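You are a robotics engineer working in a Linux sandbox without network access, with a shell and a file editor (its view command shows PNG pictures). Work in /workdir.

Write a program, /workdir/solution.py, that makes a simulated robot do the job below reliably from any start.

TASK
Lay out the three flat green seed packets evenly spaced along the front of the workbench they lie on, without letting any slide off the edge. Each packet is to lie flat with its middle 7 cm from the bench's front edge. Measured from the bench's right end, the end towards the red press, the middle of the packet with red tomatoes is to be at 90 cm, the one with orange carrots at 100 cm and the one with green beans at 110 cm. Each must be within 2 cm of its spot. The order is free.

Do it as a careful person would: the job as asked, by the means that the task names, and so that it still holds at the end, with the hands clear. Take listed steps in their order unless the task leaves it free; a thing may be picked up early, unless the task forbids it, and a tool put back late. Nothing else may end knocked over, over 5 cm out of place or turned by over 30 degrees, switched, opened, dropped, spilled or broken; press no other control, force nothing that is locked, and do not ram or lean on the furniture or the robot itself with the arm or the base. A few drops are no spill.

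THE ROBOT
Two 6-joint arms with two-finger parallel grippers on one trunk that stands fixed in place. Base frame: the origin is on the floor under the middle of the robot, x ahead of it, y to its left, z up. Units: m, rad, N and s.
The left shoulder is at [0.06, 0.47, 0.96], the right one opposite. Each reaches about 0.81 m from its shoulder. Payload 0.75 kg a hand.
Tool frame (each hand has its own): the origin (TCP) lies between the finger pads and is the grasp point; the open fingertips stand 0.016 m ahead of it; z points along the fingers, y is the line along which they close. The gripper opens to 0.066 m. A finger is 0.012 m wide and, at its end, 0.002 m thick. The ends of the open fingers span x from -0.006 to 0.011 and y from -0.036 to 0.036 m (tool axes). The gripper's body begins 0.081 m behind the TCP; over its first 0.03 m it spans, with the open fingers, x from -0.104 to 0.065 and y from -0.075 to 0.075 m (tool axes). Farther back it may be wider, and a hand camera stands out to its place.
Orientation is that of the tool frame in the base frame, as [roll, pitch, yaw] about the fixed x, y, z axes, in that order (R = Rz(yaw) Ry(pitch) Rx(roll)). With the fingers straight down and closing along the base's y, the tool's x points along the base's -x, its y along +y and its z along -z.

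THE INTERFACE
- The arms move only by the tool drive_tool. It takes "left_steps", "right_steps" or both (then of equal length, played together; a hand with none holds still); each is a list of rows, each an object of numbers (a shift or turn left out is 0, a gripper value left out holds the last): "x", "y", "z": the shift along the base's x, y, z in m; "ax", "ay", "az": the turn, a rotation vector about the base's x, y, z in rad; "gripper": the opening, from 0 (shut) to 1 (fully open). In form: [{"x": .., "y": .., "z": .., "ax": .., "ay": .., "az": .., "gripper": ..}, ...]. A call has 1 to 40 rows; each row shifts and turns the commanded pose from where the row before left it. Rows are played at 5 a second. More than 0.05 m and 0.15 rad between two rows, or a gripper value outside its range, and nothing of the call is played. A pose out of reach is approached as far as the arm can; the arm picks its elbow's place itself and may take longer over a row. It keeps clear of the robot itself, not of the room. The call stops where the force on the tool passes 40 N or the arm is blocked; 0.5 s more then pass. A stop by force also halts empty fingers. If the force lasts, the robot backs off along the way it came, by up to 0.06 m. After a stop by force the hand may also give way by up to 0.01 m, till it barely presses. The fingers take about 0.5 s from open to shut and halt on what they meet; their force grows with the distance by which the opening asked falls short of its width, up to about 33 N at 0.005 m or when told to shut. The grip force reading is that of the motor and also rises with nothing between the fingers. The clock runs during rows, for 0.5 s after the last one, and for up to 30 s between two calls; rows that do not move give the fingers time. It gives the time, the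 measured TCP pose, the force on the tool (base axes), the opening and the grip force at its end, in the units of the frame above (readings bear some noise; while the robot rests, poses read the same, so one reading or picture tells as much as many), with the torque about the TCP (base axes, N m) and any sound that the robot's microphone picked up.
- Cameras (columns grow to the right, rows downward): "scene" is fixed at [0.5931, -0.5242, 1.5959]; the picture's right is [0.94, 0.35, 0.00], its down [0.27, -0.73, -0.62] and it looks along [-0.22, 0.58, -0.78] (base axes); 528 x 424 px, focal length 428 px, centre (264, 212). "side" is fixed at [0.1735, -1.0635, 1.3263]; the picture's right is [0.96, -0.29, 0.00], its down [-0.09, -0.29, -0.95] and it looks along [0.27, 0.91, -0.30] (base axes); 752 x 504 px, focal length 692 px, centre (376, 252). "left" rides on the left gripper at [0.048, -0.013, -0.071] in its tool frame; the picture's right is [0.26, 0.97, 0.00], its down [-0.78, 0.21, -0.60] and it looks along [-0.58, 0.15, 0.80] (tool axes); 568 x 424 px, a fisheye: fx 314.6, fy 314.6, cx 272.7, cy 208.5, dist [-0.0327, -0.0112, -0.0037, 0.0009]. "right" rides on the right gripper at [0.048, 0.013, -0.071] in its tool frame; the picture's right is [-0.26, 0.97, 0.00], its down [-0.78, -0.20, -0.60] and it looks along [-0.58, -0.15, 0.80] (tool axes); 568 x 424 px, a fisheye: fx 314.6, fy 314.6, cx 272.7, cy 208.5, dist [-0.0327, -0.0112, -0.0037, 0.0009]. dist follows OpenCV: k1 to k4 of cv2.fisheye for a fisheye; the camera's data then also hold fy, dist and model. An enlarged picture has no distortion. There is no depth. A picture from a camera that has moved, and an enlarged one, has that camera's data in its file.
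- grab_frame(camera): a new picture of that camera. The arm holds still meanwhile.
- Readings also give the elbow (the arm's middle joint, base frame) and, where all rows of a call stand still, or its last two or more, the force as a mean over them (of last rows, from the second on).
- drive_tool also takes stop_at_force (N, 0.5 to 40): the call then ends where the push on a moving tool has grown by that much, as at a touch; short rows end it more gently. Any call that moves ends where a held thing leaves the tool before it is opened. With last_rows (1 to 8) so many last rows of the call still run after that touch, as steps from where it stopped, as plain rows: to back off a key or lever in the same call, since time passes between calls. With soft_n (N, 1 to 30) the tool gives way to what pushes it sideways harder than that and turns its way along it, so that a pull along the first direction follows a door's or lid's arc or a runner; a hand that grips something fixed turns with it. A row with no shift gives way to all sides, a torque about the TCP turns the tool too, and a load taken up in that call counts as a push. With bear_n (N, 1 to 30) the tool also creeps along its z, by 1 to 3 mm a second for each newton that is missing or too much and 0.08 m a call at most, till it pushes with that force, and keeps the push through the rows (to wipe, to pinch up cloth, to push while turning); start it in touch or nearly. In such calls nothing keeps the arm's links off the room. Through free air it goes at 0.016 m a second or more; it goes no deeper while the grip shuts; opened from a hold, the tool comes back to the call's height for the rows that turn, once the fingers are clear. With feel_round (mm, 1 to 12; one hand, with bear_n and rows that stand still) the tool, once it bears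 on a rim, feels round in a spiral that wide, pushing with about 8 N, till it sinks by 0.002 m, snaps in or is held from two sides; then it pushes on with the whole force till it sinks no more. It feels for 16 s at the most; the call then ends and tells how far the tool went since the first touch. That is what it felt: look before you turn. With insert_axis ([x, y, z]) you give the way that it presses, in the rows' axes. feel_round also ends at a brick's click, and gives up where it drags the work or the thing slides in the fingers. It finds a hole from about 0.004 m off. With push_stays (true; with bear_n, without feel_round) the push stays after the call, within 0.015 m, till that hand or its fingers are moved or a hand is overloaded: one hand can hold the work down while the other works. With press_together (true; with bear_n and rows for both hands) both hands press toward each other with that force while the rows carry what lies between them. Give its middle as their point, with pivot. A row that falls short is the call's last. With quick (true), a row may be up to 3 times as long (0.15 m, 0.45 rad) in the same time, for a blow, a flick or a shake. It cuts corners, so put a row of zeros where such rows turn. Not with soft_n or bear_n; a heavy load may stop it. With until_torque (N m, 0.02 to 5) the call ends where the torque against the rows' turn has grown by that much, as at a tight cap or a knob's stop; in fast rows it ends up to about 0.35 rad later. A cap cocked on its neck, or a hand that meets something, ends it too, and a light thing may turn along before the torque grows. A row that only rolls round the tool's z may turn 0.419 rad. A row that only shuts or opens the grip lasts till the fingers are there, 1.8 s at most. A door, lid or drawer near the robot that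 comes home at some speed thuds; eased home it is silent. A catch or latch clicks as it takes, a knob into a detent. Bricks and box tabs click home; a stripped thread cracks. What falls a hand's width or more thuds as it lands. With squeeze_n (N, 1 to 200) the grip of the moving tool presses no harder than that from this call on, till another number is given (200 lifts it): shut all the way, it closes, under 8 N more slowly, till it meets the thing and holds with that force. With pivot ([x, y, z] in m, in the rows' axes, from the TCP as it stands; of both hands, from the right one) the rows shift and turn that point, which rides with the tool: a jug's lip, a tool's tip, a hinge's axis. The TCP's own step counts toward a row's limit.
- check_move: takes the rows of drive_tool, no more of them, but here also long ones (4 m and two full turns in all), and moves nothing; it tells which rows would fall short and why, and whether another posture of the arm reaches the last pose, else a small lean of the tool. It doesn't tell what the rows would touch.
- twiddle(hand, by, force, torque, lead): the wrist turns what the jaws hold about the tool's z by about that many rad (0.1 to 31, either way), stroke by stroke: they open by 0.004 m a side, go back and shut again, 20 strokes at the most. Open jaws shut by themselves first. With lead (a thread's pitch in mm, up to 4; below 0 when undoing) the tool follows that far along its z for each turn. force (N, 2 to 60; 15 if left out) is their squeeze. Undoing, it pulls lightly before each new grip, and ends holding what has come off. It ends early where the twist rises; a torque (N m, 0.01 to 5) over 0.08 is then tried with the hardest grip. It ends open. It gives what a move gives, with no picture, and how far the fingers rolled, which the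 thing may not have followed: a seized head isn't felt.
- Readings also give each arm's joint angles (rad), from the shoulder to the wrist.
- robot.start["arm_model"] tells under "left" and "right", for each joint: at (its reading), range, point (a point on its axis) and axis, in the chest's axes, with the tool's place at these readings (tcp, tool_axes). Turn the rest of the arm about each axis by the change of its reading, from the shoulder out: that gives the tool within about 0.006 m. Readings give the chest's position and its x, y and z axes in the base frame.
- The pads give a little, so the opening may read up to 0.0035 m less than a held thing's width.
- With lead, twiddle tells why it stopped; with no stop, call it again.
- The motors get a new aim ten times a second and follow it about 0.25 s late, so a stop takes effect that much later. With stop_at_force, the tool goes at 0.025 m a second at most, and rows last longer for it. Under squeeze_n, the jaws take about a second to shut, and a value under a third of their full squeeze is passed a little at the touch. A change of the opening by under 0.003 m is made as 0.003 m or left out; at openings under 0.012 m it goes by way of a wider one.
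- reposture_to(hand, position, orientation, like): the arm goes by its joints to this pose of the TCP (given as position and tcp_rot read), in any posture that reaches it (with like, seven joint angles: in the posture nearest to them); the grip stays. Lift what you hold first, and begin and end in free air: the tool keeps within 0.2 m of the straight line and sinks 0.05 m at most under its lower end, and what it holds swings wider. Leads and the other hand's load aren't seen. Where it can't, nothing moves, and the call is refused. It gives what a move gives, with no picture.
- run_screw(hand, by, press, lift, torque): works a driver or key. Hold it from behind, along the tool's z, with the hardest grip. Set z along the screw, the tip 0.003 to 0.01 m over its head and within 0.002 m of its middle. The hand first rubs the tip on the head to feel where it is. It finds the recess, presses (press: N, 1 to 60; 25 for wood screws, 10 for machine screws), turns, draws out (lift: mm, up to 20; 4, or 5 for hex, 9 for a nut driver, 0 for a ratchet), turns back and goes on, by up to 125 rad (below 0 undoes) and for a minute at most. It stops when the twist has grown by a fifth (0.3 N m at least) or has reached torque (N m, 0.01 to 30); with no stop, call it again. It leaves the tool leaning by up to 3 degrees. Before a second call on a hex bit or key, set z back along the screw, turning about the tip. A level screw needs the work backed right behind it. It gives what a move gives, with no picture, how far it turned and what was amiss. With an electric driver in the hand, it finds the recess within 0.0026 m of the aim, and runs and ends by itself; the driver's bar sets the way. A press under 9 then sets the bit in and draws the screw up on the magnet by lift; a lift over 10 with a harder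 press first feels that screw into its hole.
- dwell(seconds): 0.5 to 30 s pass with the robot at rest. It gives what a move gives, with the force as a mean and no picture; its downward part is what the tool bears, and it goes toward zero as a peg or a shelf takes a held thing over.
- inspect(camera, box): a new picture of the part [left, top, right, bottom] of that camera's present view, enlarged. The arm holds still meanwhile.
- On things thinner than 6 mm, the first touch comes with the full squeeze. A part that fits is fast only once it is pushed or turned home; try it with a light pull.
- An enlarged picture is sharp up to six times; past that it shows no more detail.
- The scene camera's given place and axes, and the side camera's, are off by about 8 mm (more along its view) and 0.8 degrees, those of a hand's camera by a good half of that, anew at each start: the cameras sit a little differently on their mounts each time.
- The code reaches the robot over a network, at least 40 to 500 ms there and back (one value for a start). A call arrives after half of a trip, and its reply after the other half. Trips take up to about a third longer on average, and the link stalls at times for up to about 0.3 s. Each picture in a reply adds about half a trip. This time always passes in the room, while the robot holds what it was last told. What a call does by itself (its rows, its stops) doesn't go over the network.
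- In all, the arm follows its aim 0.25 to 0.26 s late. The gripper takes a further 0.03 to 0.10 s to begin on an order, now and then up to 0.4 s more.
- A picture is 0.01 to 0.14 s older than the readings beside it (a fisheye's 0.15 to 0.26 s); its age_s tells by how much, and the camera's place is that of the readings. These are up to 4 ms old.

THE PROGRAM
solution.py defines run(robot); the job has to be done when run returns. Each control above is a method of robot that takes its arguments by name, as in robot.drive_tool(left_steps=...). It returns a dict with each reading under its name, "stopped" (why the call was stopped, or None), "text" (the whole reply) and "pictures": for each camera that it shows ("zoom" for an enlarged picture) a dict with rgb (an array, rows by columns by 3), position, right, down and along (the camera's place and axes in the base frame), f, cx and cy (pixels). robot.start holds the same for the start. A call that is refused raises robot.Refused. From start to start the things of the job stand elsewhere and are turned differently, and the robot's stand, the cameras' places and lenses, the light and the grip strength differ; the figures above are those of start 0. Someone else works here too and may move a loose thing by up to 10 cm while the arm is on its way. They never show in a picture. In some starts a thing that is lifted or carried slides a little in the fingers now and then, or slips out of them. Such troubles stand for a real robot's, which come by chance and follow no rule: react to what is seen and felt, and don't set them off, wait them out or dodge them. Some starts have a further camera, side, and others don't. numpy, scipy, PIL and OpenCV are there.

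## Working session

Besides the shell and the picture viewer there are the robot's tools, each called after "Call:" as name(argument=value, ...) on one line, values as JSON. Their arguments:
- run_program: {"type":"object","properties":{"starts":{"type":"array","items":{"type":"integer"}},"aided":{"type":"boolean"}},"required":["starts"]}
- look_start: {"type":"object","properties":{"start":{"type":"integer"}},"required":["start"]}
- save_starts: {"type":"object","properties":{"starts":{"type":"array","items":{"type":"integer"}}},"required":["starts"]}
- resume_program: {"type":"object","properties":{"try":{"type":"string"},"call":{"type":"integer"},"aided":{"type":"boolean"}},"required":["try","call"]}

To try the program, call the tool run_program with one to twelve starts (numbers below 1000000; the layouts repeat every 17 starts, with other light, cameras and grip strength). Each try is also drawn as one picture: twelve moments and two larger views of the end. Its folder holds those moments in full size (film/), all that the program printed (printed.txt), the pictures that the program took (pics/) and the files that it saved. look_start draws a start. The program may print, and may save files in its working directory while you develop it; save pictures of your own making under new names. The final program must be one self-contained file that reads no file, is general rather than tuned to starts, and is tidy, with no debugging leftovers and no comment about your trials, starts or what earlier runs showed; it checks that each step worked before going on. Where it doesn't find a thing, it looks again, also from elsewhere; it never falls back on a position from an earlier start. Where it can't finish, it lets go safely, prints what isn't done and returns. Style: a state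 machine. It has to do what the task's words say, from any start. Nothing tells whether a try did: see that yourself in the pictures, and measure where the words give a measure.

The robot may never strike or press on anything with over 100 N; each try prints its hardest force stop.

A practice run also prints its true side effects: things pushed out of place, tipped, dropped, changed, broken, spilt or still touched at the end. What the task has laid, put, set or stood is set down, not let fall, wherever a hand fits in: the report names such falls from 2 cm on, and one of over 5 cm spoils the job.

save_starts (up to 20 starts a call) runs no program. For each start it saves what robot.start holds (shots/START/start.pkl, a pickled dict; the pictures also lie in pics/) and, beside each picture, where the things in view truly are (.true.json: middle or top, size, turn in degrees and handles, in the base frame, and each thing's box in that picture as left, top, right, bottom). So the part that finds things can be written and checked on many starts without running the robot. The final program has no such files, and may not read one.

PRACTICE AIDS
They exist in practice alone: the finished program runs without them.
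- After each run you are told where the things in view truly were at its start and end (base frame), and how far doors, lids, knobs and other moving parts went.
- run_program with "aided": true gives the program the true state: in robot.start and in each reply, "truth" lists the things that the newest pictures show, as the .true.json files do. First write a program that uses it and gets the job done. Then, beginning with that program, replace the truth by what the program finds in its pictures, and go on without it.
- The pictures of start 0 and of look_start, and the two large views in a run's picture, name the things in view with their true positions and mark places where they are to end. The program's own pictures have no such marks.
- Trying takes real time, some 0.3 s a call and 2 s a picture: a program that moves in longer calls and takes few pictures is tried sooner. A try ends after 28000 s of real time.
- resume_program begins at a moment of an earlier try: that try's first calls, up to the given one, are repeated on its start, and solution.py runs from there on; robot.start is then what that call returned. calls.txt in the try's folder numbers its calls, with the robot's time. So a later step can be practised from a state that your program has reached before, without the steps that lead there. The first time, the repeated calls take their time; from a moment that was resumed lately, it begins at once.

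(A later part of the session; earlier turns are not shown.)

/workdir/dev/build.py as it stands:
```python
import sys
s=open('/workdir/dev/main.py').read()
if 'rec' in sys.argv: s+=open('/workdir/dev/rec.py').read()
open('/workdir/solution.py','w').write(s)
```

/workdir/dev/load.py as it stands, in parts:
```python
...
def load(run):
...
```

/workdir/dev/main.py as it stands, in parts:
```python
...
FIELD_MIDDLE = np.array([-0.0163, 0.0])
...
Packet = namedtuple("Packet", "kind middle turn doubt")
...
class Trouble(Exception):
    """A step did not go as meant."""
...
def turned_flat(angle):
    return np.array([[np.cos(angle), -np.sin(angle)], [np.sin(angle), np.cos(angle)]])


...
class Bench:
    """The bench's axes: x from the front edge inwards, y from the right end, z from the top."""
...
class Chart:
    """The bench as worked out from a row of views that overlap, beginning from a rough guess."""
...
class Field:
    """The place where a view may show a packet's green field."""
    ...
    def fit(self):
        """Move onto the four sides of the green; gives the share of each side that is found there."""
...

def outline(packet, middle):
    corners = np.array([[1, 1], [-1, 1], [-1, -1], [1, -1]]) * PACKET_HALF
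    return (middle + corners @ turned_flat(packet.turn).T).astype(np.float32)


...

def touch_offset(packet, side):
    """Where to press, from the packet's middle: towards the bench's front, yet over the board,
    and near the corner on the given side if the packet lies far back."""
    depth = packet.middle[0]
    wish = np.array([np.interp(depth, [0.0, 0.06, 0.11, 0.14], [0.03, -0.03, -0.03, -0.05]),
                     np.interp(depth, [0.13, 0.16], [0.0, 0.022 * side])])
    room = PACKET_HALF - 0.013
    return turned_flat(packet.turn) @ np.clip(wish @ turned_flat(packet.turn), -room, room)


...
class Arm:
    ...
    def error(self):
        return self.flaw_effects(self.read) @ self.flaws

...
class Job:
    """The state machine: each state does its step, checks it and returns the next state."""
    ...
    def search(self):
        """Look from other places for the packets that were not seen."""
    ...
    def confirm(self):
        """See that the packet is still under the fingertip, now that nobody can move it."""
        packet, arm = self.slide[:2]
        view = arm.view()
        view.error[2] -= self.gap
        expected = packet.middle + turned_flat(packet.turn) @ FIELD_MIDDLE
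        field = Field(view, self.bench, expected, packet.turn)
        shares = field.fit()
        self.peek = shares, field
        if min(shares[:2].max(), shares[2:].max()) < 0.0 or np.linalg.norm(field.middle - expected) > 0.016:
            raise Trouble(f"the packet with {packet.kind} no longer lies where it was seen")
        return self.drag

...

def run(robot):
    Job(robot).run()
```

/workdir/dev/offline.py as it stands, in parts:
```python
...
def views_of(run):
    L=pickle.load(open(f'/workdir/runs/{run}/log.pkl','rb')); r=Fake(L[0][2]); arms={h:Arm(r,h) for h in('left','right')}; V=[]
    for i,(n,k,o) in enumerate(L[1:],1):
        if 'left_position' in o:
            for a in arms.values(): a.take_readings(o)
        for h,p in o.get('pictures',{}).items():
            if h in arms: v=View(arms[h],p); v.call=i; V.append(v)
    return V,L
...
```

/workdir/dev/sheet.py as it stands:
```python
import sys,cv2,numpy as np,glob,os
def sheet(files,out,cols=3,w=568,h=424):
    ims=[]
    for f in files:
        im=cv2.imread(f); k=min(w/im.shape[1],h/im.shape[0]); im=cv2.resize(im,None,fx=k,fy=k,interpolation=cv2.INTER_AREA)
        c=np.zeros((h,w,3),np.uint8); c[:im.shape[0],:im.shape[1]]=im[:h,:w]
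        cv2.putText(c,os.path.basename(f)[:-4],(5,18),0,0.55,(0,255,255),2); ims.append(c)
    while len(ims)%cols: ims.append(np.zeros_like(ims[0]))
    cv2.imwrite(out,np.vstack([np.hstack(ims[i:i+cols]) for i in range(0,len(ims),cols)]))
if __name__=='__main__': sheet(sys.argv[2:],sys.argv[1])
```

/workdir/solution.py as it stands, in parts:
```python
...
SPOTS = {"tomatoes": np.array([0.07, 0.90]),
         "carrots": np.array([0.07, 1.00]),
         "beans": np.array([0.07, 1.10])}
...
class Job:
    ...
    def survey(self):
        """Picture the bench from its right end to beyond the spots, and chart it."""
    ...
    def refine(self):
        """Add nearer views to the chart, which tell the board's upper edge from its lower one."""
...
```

View /tmp/s.png

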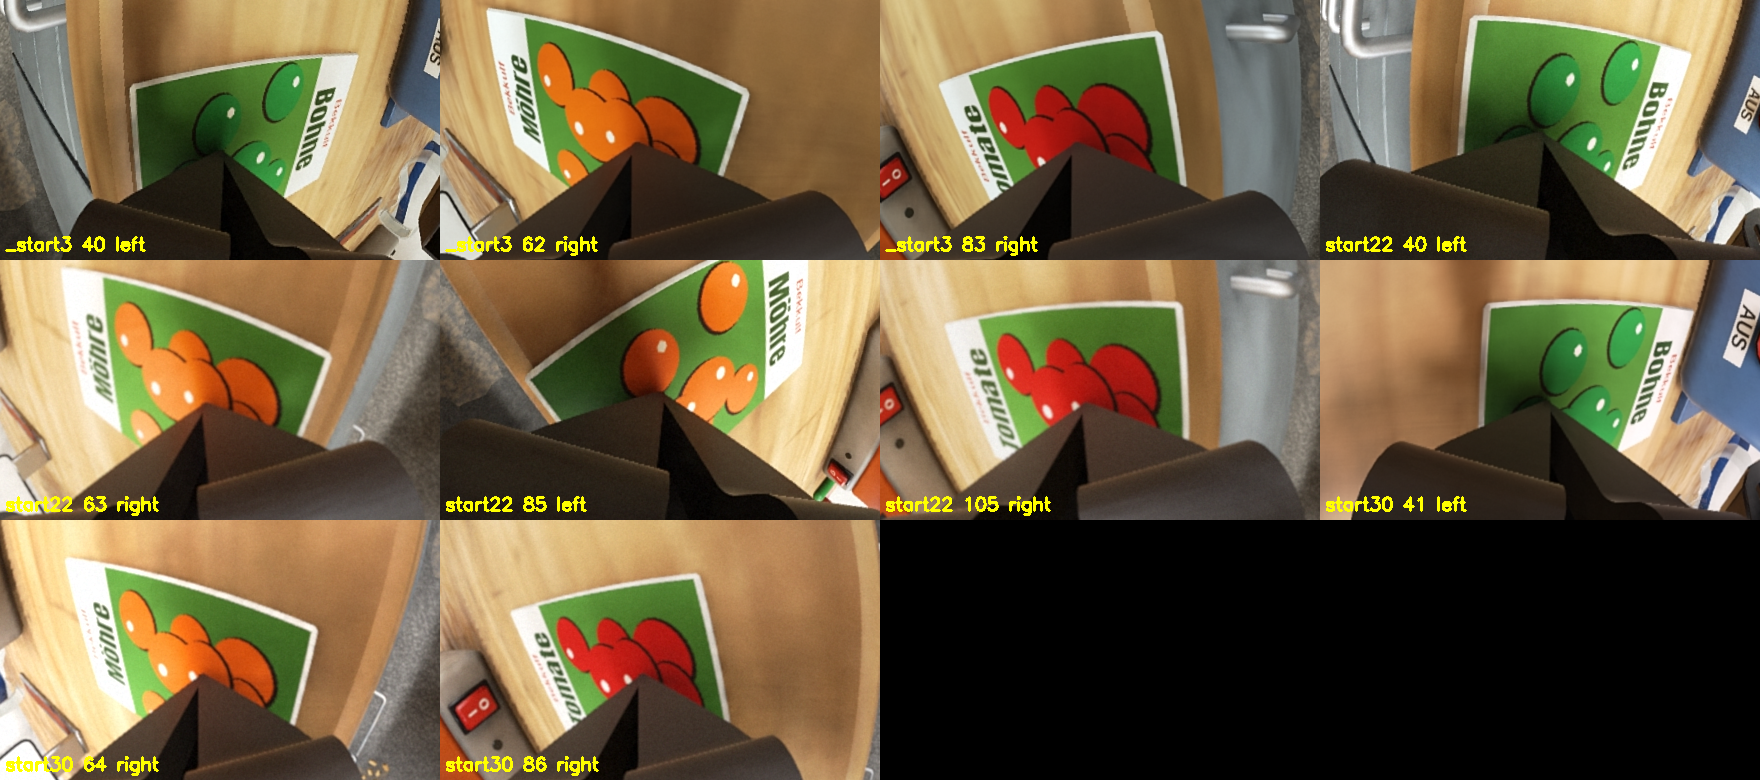

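```bash
cd /workdir && python3 - <<'E'
p='/workdir/dev/main.py'; s=open(p).read()
def rep(a,b):
    global s
    assert s.count(a)==1,a
    s=s.replace(a,b)
def between(a,b,new):
    global s
    i=s.index(a); j=s.index(b,i); s=s[:i]+new+s[j:]
rep('''def outline(packet, middle):''','''def still_there(packet, view, bench):
    """Whether a close view shows two adjoining sides of a packet's field about where they should be."""
    expected = packet.middle + turned_flat(packet.turn) @ FIELD_MIDDLE
    for shift in itertools.product((0.0, -0.01, 0.01), repeat=2):
        field = Field(view, bench, expected + shift, packet.turn)
        shares = field.fit().reshape(2, 2)
        if shares.max(1).min() > 0.35 and np.linalg.norm(field.middle - expected) < 0.02:
            return True
    return False


def outline(packet, middle):''')
between('def touch_offset','    room = ','''def touch_offset(packet, side):
    """Where to press, from the packet's middle: towards the bench's front, yet over the board,
    and a little to the given side, where the hand's camera is."""
    wish = np.array([np.interp(packet.middle[0], [0.0, 0.06, 0.125, 0.145], [0.03, -0.03, -0.03, -0.05]), 0.015 * side])
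''')
between('        expected = packet.middle + turned_flat(packet.turn) @ FIELD_MIDDLE\n        field = Field(view, self.bench','            raise Trouble(f"the packet with {packet.kind} no longer','''        if not still_there(packet, view, self.bench):
''')
open(p,'w').write(s)
p='/workdir/dev/rec.py'; s=open(p).read()
s=s.replace("def run(robot):","""_st=still_there
def still_there(packet, view, bench):
    e=packet.middle + turned_flat(packet.turn) @ FIELD_MIDDLE; f=Field(view,bench,e,packet.turn); Job.peek=(f.fit(),f)
    return _st(packet, view, bench)
def run(robot):""")
open(p,'w').write(s)
E
cat > dev/replay.py <<'E'
# replays a logged run through main.py (same replies in order); hook(job,state_name) lets tests look inside
import sys,pickle; sys.path.insert(0,'/workdir/dev')
from main import *
import main
class Replay:
    class Refused(Exception): pass
    def __init__(s,run): s.L=pickle.load(open(f'/workdir/runs/{run}/log.pkl','rb')); s.start=s.L[0][2]; s.i=0
    def __getattr__(s,n):
        def f(**k):
            s.i+=1; m,_,o=s.L[s.i]; assert m==n,(s.i,m,n); return o
        return f
E
cat > /tmp/c.py <<'E'
import sys,re; sys.path.insert(0,'/workdir/dev')
from offline import *
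rng=np.random.default_rng(0)
for run in sys.argv[1:]:
    V,L=views_of(run); tr=open(f'/workdir/runs/{run}/trace.txt').read().splitlines()
    c=Chart([v for v in V if v.call<=18],Bench([.5,0,.86]))
    for v in V:
        if v.call>18: v.error=v.effects@v.arm.flaws
    c=Chart([v for v in V if v.call<=24],c.bench)
    for l in tr:
        if l.startswith('plan') and 'way' in l: mid=np.array(l.split('way')[1].strip(' []').split(),float)[:2]/1e3
        if l.startswith('press'): gap=float(l.split('tip')[1].split(']')[0].strip(' [').split()[2])/1e3-.002
        if l.startswith('confirm'):
            n=int(re.search(r'calls (\d+)',l)[1]); v=[v for v in V if v.call==n][0]; v.error=v.effects@v.arm.flaws; v.error[2]-=gap
            out=[]
            for lo,hi in((0,.008),(.008,.014),(.03,.05),(.05,.1)):
                a=rng.uniform(0,6.3,60); r=rng.uniform(lo,hi,60)
                out.append(np.mean([still_there(Packet('x',mid+q*np.array([np.cos(b),np.sin(b)]),0.,0),v,c.bench) for q,b in zip(r,a)]))
            print(run,n,np.round(out,2).tolist(),flush=True)
E
for r in 014_start3 014_start22 014_start30; do python3 /tmp/c.py $r & done; wait
```

```text
014_start22 40 [1.0, 0.9, 0.07, 0.0]
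014_start3 40 [1.0, 1.0, 0.0, 0.0]
014_start22 63 [1.0, 1.0, 0.0, 0.0]
014_start3 62 [1.0, 1.0, 0.1, 0.0]
014_start30 41 [1.0, 1.0, 0.0, 0.0]
014_start22 85 [1.0, 0.97, 0.17, 0.0]
014_start3 83 [1.0, 1.0, 0.02, 0.0]
014_start30 64 [1.0, 1.0, 0.0, 0.0]
014_start22 105 [1.0, 1.0, 0.0, 0.0]
014_start30 86 [1.0, 1.0, 0.0, 0.0]
```

```bash
cd /workdir && cat > dev/exp8.py <<'E'


_plain = run
def run(robot):
    global AIMED_MISS
    top = [t["top"] for t in robot.start["truth"] if t["name"] == "machine bench"][0]
    org = np.array([top[0] - .07, top[1] - 1])
    real = {k: v.copy() for k, v in SPOTS.items()}
    ys = sorted(round(t["centre"][1] - org[1], 3) for t in robot.start["truth"] if t["name"] == "seed packet")
    stages = CASES[round(ys[0] * 1000)]
    job = Job(robot); job.survey(); job.refine()
    _watch = job.watch
    def watch(arm, distance):
        keep = SPOTS["carrots"]; SPOTS["carrots"] = real["carrots"]
        try: _watch(arm, distance)
        finally: SPOTS["carrots"] = keep
    job.watch = watch
    AIMED_MISS = 0.012
    for stage in stages:
        SPOTS.update({k: np.array(v) for k, v in zip(("tomatoes", "carrots", "beans"), stage)})
        job.slides = dict.fromkeys(SPOTS, 5)
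        state = job.look
        while state:
            try: state = state()
            except Trouble as t: print("setup", t); state = job.recover
    AIMED_MISS = 0.006
    SPOTS.update(real)
    T = robot.grab_frame(camera="scene")["truth"]
    print("SET", sorted([np.round((np.array(t["centre"][:2]) - org) * 1e3).tolist() for t in T if t["name"] == "seed packet"], key=lambda p: p[1]))
    class R:
        start = dict(robot.start); Refused = robot.Refused
        def __getattr__(s, n): return getattr(robot, n)
    o = robot.dwell(seconds=0.5)
    R.start.update({k: v for k, v in o.items() if k != "pictures"})
    R.start["pictures"] = {h: robot.grab_frame(camera=h)["pictures"][h] for h in ("left", "right")}
    _plain(R())


CASES = {703: [[(.15, .74), (.15, .92), (.14, 1.18)], [(.19, .74), (.19, .92), (.165, 1.18)]],
         680: [[(.015, .58), (.02, .80), (.02, 1.36)]]}
E
python3 dev/build.py rec && cat dev/exp8.py >> solution.py
```

```text
(no output)
```

Call:
run_program(starts=[2,5], aided=true)

```text
start 2: the program ran to its end; ended at 350 s after 262 calls; force stops 5, the hardest at 40 N; side effects: none; picture: runs/015_start2/film.png
truly, at the start (base frame, m): seed packet middle [0.581, -0.009, 0.861], turned -90.0 degrees; machine bench top [0.55, 0.08, 0.86], turned -90.0 degrees; seed packet middle [0.562, -0.217, 0.861], turned -90.0 degrees; seed packet middle [0.526, 0.337, 0.861], turned -90.0 degrees; wire wheel shield middle [0.617, 0.25, 1.105], turned to -0.0 degrees (shut 0.0, open 80.0); disc sander power switch middle [0.723, -0.23, 0.889], turned to -9.0 degrees (shut -9.0, open 9.0); wire wheel middle [0.73, 0.25, 1.01], turned to 0.0 degrees (shut 0.0, open 360.0); bench grinder stop button middle [0.648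, 0.37, 0.91], slid to -0.0 (shut 0.0, open 0.003); sanding disc middle [0.78, -0.14, 1.05], turned to 0.0 degrees (shut 0.0, open 360.0)
truly, at the end (base frame, m): seed packet middle [0.549, 0.084, 0.861], turned -89.0 degrees; machine bench top [0.55, 0.08, 0.86], turned -90.0 degrees; seed packet middle [0.548, -0.017, 0.861], turned -87.0 degrees; seed packet middle [0.55, 0.185, 0.861], turned -62.0 degrees; wire wheel shield middle [0.617, 0.25, 1.105], turned to -0.0 degrees (shut 0.0, open 80.0); bench grinder stop button middle [0.648, 0.37, 0.91], slid to -0.0 (shut 0.0, open 0.003); wire wheel middle [0.73, 0.25, 1.01], turned to 0.0 degrees (shut 0.0, open 360.0); bench grinder start button middle [0.648, 0.43, 0.91], slid to -0.0 (shut 0.0, open 0.003); sanding disc middle [0.78, -0.14, 1.05], turned to 0.0 degrees (shut 0.0, open 360.0); grinding wheel shield middle [0.662, 0.55, 1.159], turned to 80.0 degrees (shut 0.0, open 80.0)
truly, parts that move: wire wheel shield turns from 0 (shut) to 80 (open) degrees: -0 at the start, -0 to -0 on the way, -0 at the end; disc sander power switch turns from -9 (shut) to 9 (open) degrees: -9 at the start, -9 to -9 on the way, -9 at the end; wire wheel turns from 0 (shut) to 360 (open) degrees: 0 at the start, 0 to 0 on the way, 0 at the end; bench grinder stop button slides from 0 (shut) to 3 (open) mm: -0 at the start, -0 to -0 on the way, -0 at the end; sanding disc turns from 0 (shut) to 360 (open) degrees: 0 at the start, 0 to 0 on the way, 0 at the end; grinding wheel shield turns from 0 (shut) to 80 (open) degrees: 80 at the start, 80 to 80 on the way, 80 at the end; bench grinder start button slides from 0 (shut) to 3 (open) mm: -0 at the start, -0 to -0 on the way, -0 at the end; grinding wheel turns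 from 0 (shut) to 360 (open) degrees: 0 at the start, 0 to 0 on the way, 0 at the end
setup the fingertip does not lift
setup the left arm was stopped: stopped in row 3 (left hand): the force on the tool passed its limit at 40 N (the readings are from after the stop); the commanded pose is now the measured one
setup the left arm was stopped: stopped in row 1 (left hand): the arm was blocked (hand on something outside); the commanded pose is now the measured one
Done: the packet with tomatoes is seen 1 mm from its spot.
Done: the packet with carrots is seen 4 mm from its spot.
Done: the packet with beans is seen 8 mm from its spot.
setup the fingertip does not lift
setup the left arm was stopped: stopped in row 3 (left hand): the force on the tool passed its limit at 40 N (the readings are from after the stop); the commanded pose is now the measured one
setup the left arm was stopped: stopped in row 2 (left hand): the force on the tool passed its limit at 40 N (the readings are from after the stop); the commanded pose is now the measured one
setup the left arm was stopped: stopped in row 2 (left hand): the force on the tool passed its limit at 40 N (the readings are from after the stop); the commanded pose is now the measured one
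setup the left arm was stopped: stopped in row 2 (left hand): the force on the tool passed its limit at 40 N (the readings are from after the stop); the commanded pose is now the measured one
Not done: the packet with tomatoes is seen 39 mm from its spot.
Not done: the packet with carrots is seen 37 mm from its spot.
Not done: the packet with beans is seen 23 mm from its spot.
SET [[150.0, 740.0], [153.0, 919.0], [142.0, 1180.0]]
Done: the packet with tomatoes is seen 4 mm from its spot.
Done: the packet with carrots is seen 4 mm from its spot.
Done: the packet with beans is seen 5 mm from its spot.

start 5: the program ran to its end; ended at 295 s after 191 calls; force stops 0; side effects: a seeds on the floor; a seeds on the floor; a seeds on the floor; a seeds was dropped, not set down; a seeds was dropped, not set down; a seeds was dropped, not set down; picture: runs/015_start5/film.png
truly, at the start (base frame, m): seed packet middle [0.589, -0.108, 0.861], turned -90.0 degrees; machine bench top [0.6, 0.03, 0.86], turned -90.0 degrees; seed packet middle [0.583, -0.29, 0.861], turned -90.0 degrees; seed packet middle [0.585, 0.295, 0.861], turned -90.0 degrees; wire wheel shield middle [0.667, 0.2, 1.105], turned to -0.0 degrees (shut 0.0, open 80.0); pressed bearing middle [0.66, -0.85, 0.91], slid to 0.0 (shut 0.0, open 0.011); bearing housing middle [0.66, -0.85, 0.882], turned -90.0 degrees; arbor press ram middle [0.74, -0.69, 1.096], slid to -0.0 (shut 0.0, open 0.067); bench grinder stop button middle [0.698, 0.32, 0.91], slid to -0.0 (shut 0.0, open 0.003); bench grinder start button middle [0.698, 0.38, 0.91], slid to -0.0 (shut 0.0, open 0.003)
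truly, at the end (base frame, m): seed packet middle [0.481, -0.152, 0.001], turned -7.0 degrees; machine bench top [0.6, 0.03, 0.86], turned -90.0 degrees; seed packet middle [0.478, -0.375, 0.001], turned -156.0 degrees; seed packet middle [0.484, 0.556, 0.001], turned 2.0 degrees; wire wheel shield middle [0.667, 0.2, 1.105], turned to -0.0 degrees (shut 0.0, open 80.0); bench grinder stop button middle [0.698, 0.32, 0.91], slid to -0.0 (shut 0.0, open 0.003); wire wheel middle [0.78, 0.2, 1.01], turned to 0.0 degrees (shut 0.0, open 360.0); bench grinder start button middle [0.698, 0.38, 0.91], slid to -0.0 (shut 0.0, open 0.003); sanding disc middle [0.83, -0.19, 1.05], turned to 0.0 degrees (shut 0.0, open 360.0); grinding wheel shield middle [0.712, 0.5, 1.159], turned to 80.0 degrees (shut 0.0, open 80.0)
truly, parts that move: wire wheel shield turns from 0 (shut) to 80 (open) degrees: -0 at the start, -0 to -0 on the way, -0 at the end; pressed bearing slides from 0 (shut) to 11 (open) mm: 0 at the start, 0 to 0 on the way, 0 at the end; arbor press ram slides from 0 (shut) to 67 (open) mm: -0 at the start, -0 to -0 on the way, -0 at the end; bench grinder stop button slides from 0 (shut) to 3 (open) mm: -0 at the start, -0 to -0 on the way, -0 at the end; bench grinder start button slides from 0 (shut) to 3 (open) mm: -0 at the start, -0 to -0 on the way, -0 at the end; grinding wheel shield turns from 0 (shut) to 80 (open) degrees: 80 at the start, 80 to 80 on the way, 80 at the end; nail slides from 0 (shut) to 23 (open) mm: 0 at the start, 0 to 0 on the way, 0 at the end; grinding wheel turns from 0 (shut) to 360 (open) degrees: 0 at the start, 0 to 0 on the way, 0 at the end
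Not done: the packet with tomatoes was not found.
Not done: the packet with carrots was not found.
Not done: the packet with beans was not found.
SET [[-52.0, 595.0], [-49.0, 818.0], [-46.0, 1526.0]]
Not done: the packet with tomatoes was not found.
Not done: the packet with carrots was not found.
Not done: the packet with beans was not found.
```

```bash
cd /workdir; cut -c1-170 runs/015_start2/trace.txt; ls runs/015_start2/film runs/015_start5/film; ls runs/015_start2/pics/*.png | xargs -n1 basename | tr '\n' ' '; ls runs/015_start5/pics/*.png | xargs -n1 basename | tr '\n' ' '
```

```text
survey calls 1-18 35s [ 478.6 -924.1  860.8] yaw 0.0003 th 0.0390
refine calls 19-24 22s [ 475.9 -924.9  860.5] yaw 0.0002 th 0.0354
look calls 25-28 14s beans [ 142.3 1179.1] 33 carrots [152.9 918.9] -0 tomatoes [150.5 740.1] 0
plan calls 29-28 0s beans left off [-41.2   5.6] way [ 142.3 1179.1   70.  1106.8   70.  1100. ]
approach calls 29-31 9s tip [ 102.1 1183.7   18.1] up 5 maxF 15
press calls 32-38 8s tip [ 102.6 1184.1    1.9] up 17 maxF 15
confirm calls 39-39 1s  peek [0.9 0.1 0.9 0.4] [-3.2  9.4]
drag calls 40-46 14s tip [  29.7 1102.8    1.9] up 17 maxF 19
lift calls 47-48 4s 
look calls 49-52 9s beans [  69.8 1097.1] 32 carrots [153.5 919. ] 0 tomatoes [149.9 740. ] -0
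plan calls 53-52 0s carrots right off [-44.4 -15. ] way [ 153.5  919.    70.  1000.    70.  1000. ]
approach calls 53-55 10s tip [109.2 904.1  18.6] up -7 maxF 28
press calls 56-64 12s tip [108.1 904.1  -3.2] up 7 maxF 28
confirm calls 65-65 1s  peek [0.8 0.1 0.1 0. ] [ 6.7 -5.9]
drag calls 66-71 14s tip [ 22.6 987.4  -2.4] up 8 maxF 27
lift calls 72-75 6s 
look calls 76-79 9s beans [  70.3 1105. ] 28 carrots [  68.9 1003.9] 1 tomatoes [150.5 740. ] 0
plan calls 80-79 0s tomatoes right off [-44.5 -15. ] way [150.5 740.   70.  820.5  70.  900. ]
approach calls 80-82 8s tip [107.3 724.9  20.2] up -4 maxF 18
press calls 83-91 11s tip [106.4 723.9  -3.3] up 9 maxF 20
confirm calls 92-92 1s  peek [0.  0.1 0.  1. ] [4.9 7.7]
drag calls 93-97 13s tip [ 26.5 884.8  -2.8] up 9 maxF 22
lift calls 98-100 4s 
look calls 101-104 8s beans [  70.2 1105. ] 28 carrots [  69. 1004.] 2 tomatoes [ 68.5 903.9] 2
plan calls 105-104 0s 
report calls 105-104 0s 
runs/015_start2/film:
00_0s.png
01_27s.png
02_47s.png
03_70s.png
04_88s.png
05_113s.png
06_133s.png
07_166s.png
08_196s.png
09_246s.png
10_289s.png
11_350s.png

runs/015_start5/film:
00_0s.png
01_18s.png
02_48s.png
03_65s.png
04_83s.png
05_100s.png
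06_126s.png
07_149s.png
08_179s.png
09_211s.png
10_259s.png
11_295s.png
000_left.png 000_right.png 000_scene.png 000_side.png 002_left.png 004_right.png 007_right.png 009_right.png 011_right.png 014_right.png 016_right.png 019_left.png 021_left.png 024_right.png 026_right.png 029_left.png 032_left.png 034_right.png 049_left.png 072_left.png 074_right.png 089_right.png 097_left.png 100_right.png 115_right.png 125_left.png 128_right.png 130_left.png 133_right.png 135_left.png 137_right.png 140_left.png 142_right.png 156_left.png 180_left.png 182_right.png 183_scene.png 185_left.png 186_right.png 188_left.png 190_right.png 192_right.png 194_right.png 197_right.png 199_right.png 201_right.png 203_left.png 205_left.png 208_right.png 210_right.png 212_left.png 215_left.png 217_right.png 229_left.png 241_left.png 243_right.png 257_right.png 270_left.png 272_right.png 286_right.png 297_left.png 299_right.png 000_left.png 000_right.png 000_scene.png 000_side.png 002_left.png 005_right.png 007_right.png 010_right.png 012_right.png 015_right.png 017_right.png 020_left.png 022_left.png 025_right.png 027_right.png 030_left.png 033_left.png 035_right.png 050_left.png 063_left.png 065_right.png 067_left.png 070_right.png 073_left.png 075_right.png 078_left.png 080_left.png 083_right.png 085_right.png 098_right.png 109_left.png 112_right.png 114_left.png 116_right.png 119_left.png 121_right.png 123_left.png 126_left.png 128_right.png 130_right.png 143_right.png 152_left.png 154_right.png 157_left.png 159_right.png 161_left.png 163_right.png 166_left.png 168_left.png 170_right.png 172_right.png 173_scene.png 175_left.png 176_right.png 178_left.png 180_right.png 182_right.png 185_right.png 187_right.png 189_right.png 191_right.png 193_left.png 196_left.png 198_right.png 200_right.png 203_left.png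 205_left.png 207_right.png 210_left.png 212_right.png 214_left.png 216_right.png 218_left.png 221_left.png 223_right.png 225_right.png 
```

View /workdir/runs/015_start5/film.png

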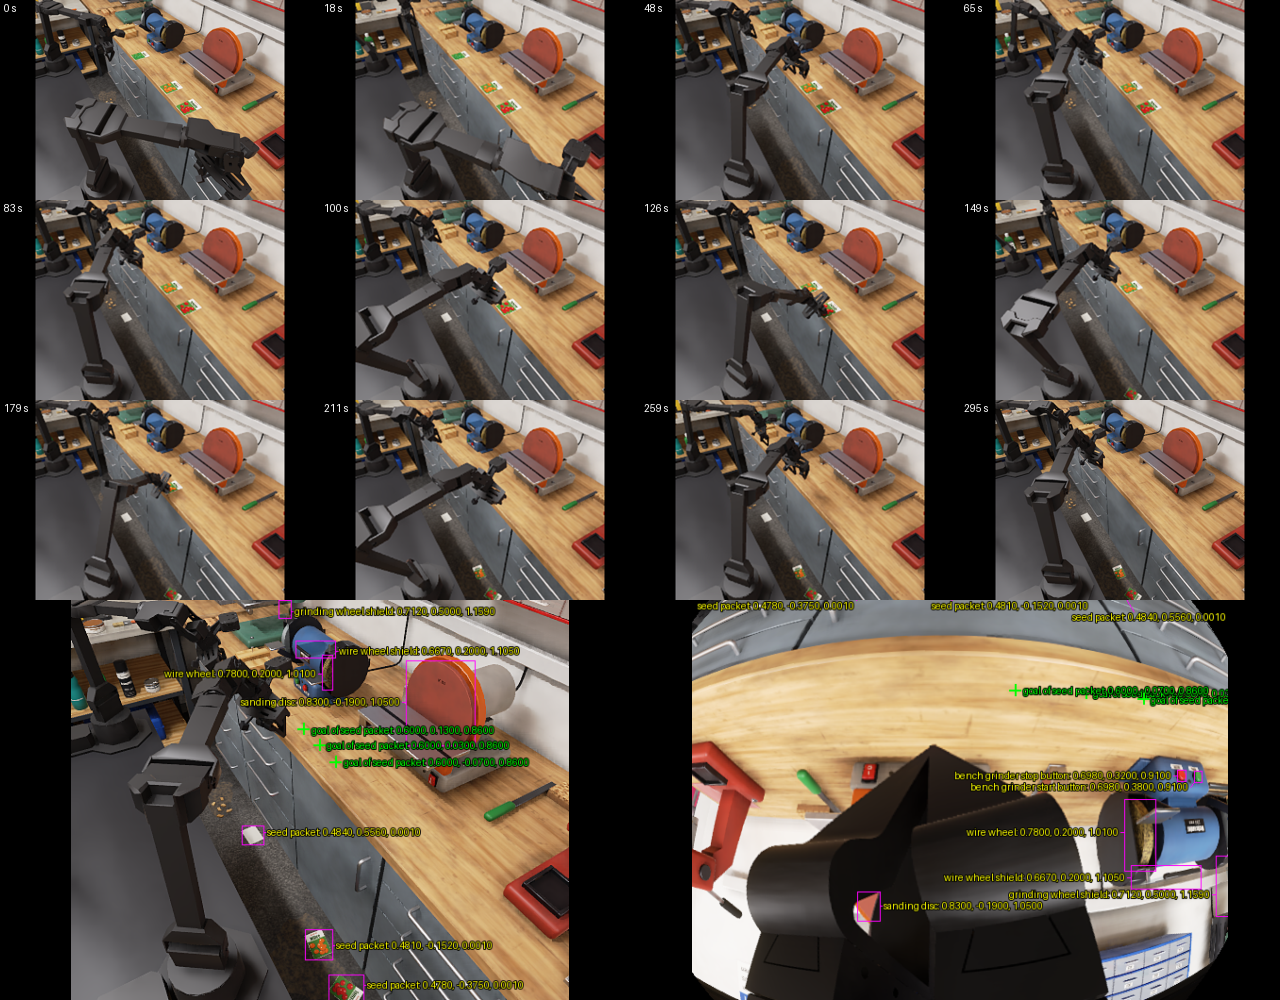

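View /workdir/runs/015_start2/film.png

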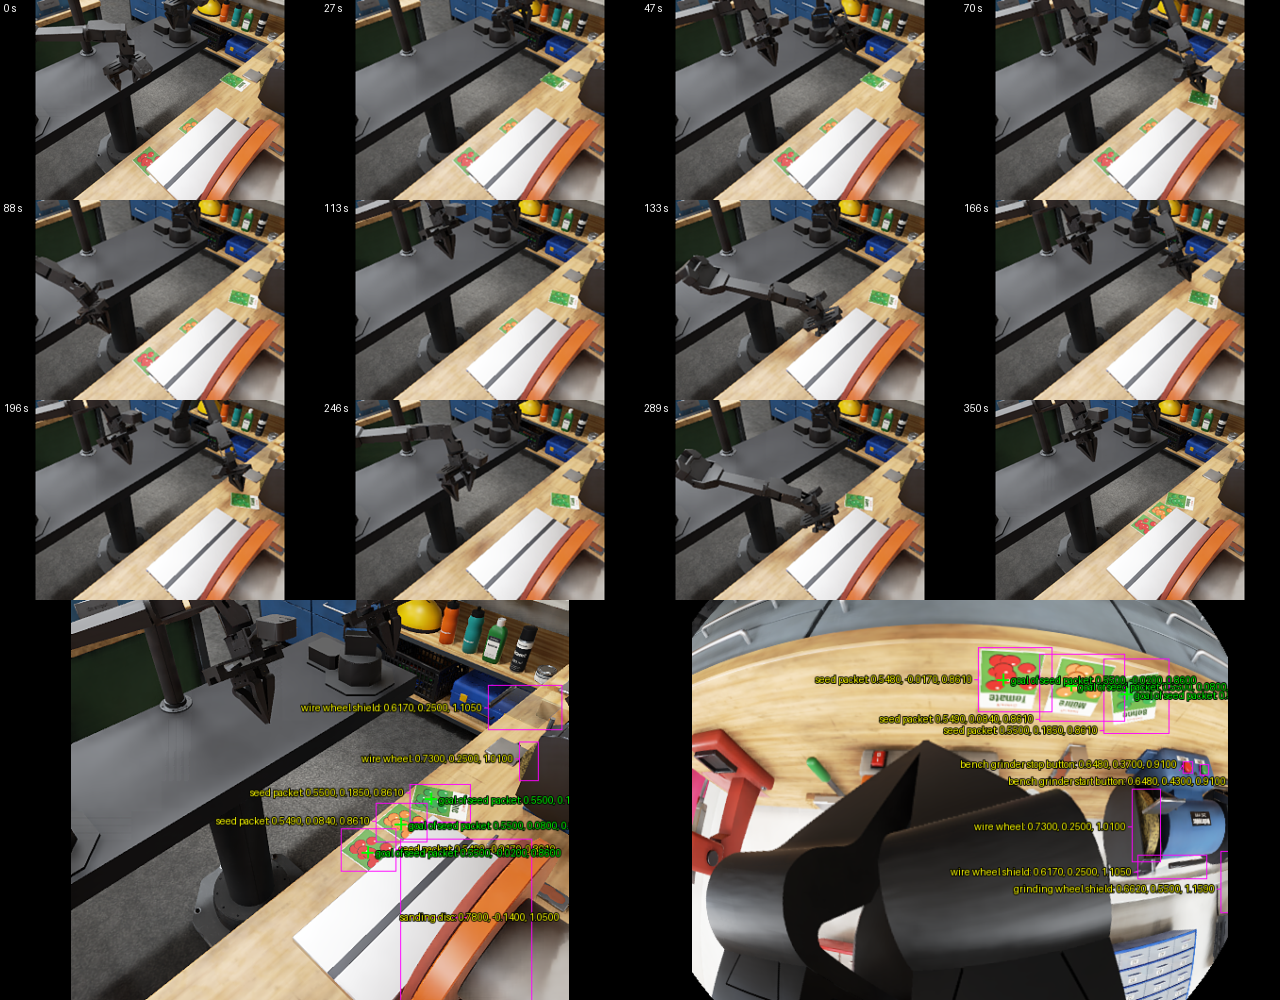

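```bash
cd /workdir && P=runs/015_start2/pics; python3 dev/sheet.py /tmp/s.png $P/210_left.png $P/212_left.png $P/215_left.png $P/156_left.png runs/015_start2/film/07_166s.png $P/000_side.png; sed -n 40,62p runs/015_start2/calls.txt | tr '\n' ';'
```

```text
40 59.0 s grab_frame;41 60.8 s drive_tool;42 62.5 s drive_tool;43 64.3 s drive_tool;44 65.5 s drive_tool;45 66.6 s drive_tool;46 67.6 s drive_tool;47 68.8 s drive_tool;48 69.7 s drive_tool;49 70.7 s drive_tool;50 71.7 s drive_tool;51 72.7 s drive_tool;52 73.8 s drive_tool;53 74.8 s drive_tool;54 75.8 s drive_tool;55 76.4 s drive_tool;56 77.6 s drive_tool;57 79.2 s drive_tool;58 82.7 s drive_tool;59 82.8 s grab_frame;60 84.5 s drive_tool;61 84.5 s grab_frame;62 88.3 s drive_tool;[ WARN:0@0.008] global loadsave.cpp:275 findDecoder imread_('runs/015_start2/pics/210_left.png'): can't open/read file: check file path/integrity
Traceback (most recent call last):
  File "/workdir/dev/sheet.py", line 10, in <module>
    if __name__=='__main__': sheet(sys.argv[2:],sys.argv[1])
                             ~~~~~^^^^^^^^^^^^^^^^^^^^^^^^^^
  File "/workdir/dev/sheet.py", line 5, in sheet
    im=cv2.imread(f); k=min(w/im.shape[1],h/im.shape[0]); im=cv2.resize(im,None,fx=k,fy=k,interpolation=cv2.INTER_AREA)
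                              ^^^^^^^^
AttributeError: 'NoneType' object has no attribute 'shape'
```

View /tmp/s.png

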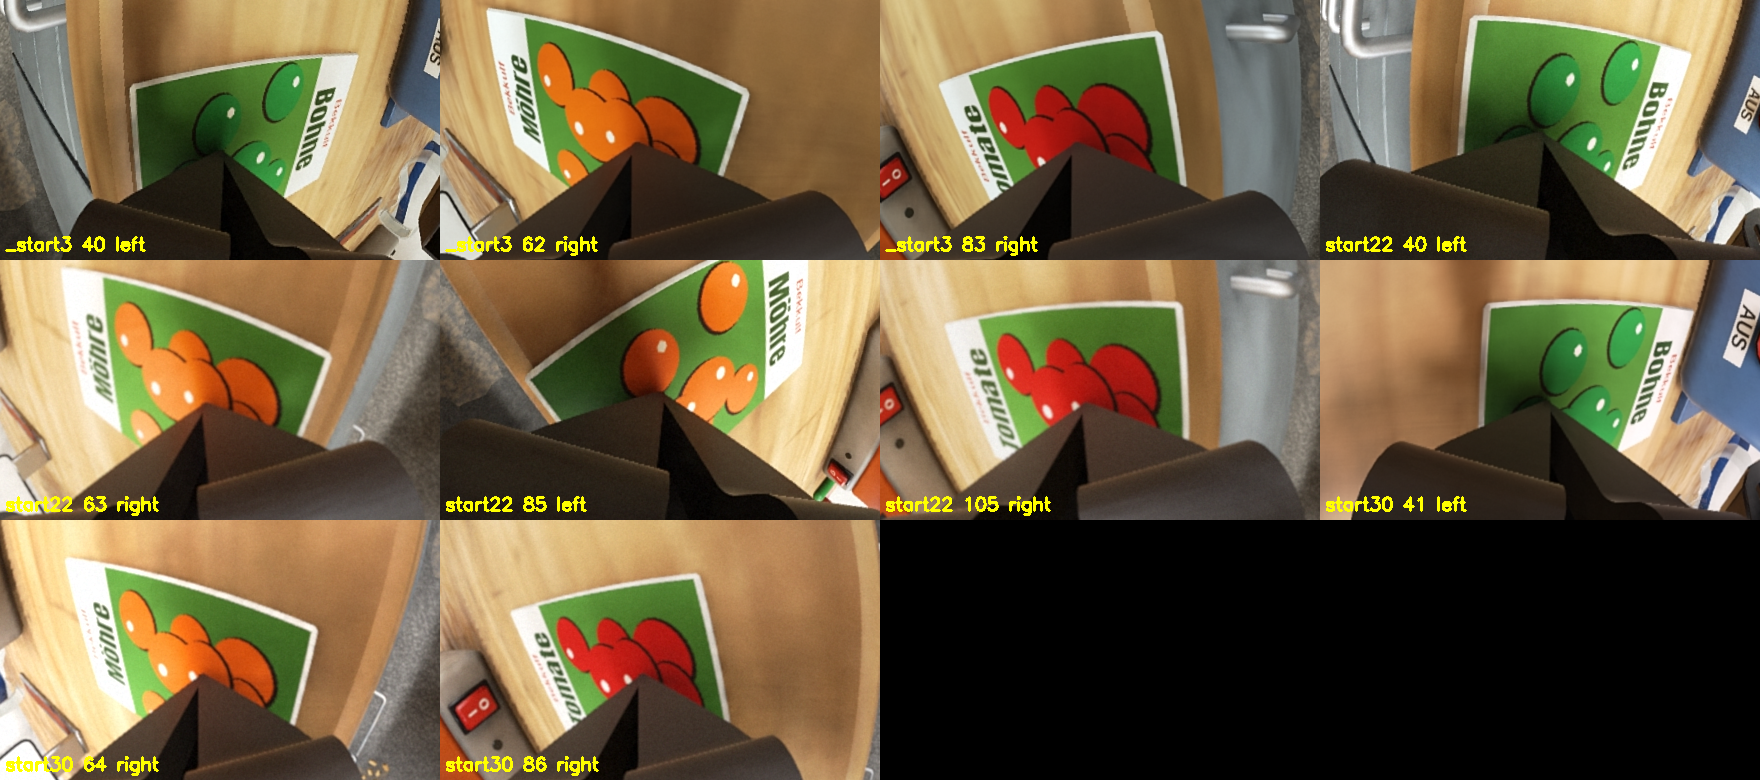

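```bash
cd /workdir && P=runs/015_start2/pics; python3 dev/sheet.py /tmp/s2.png $P/229_left.png $P/257_right.png $P/286_right.png $P/215_left.png $P/217_right.png $P/297_left.png
```

```text
(no output)
```

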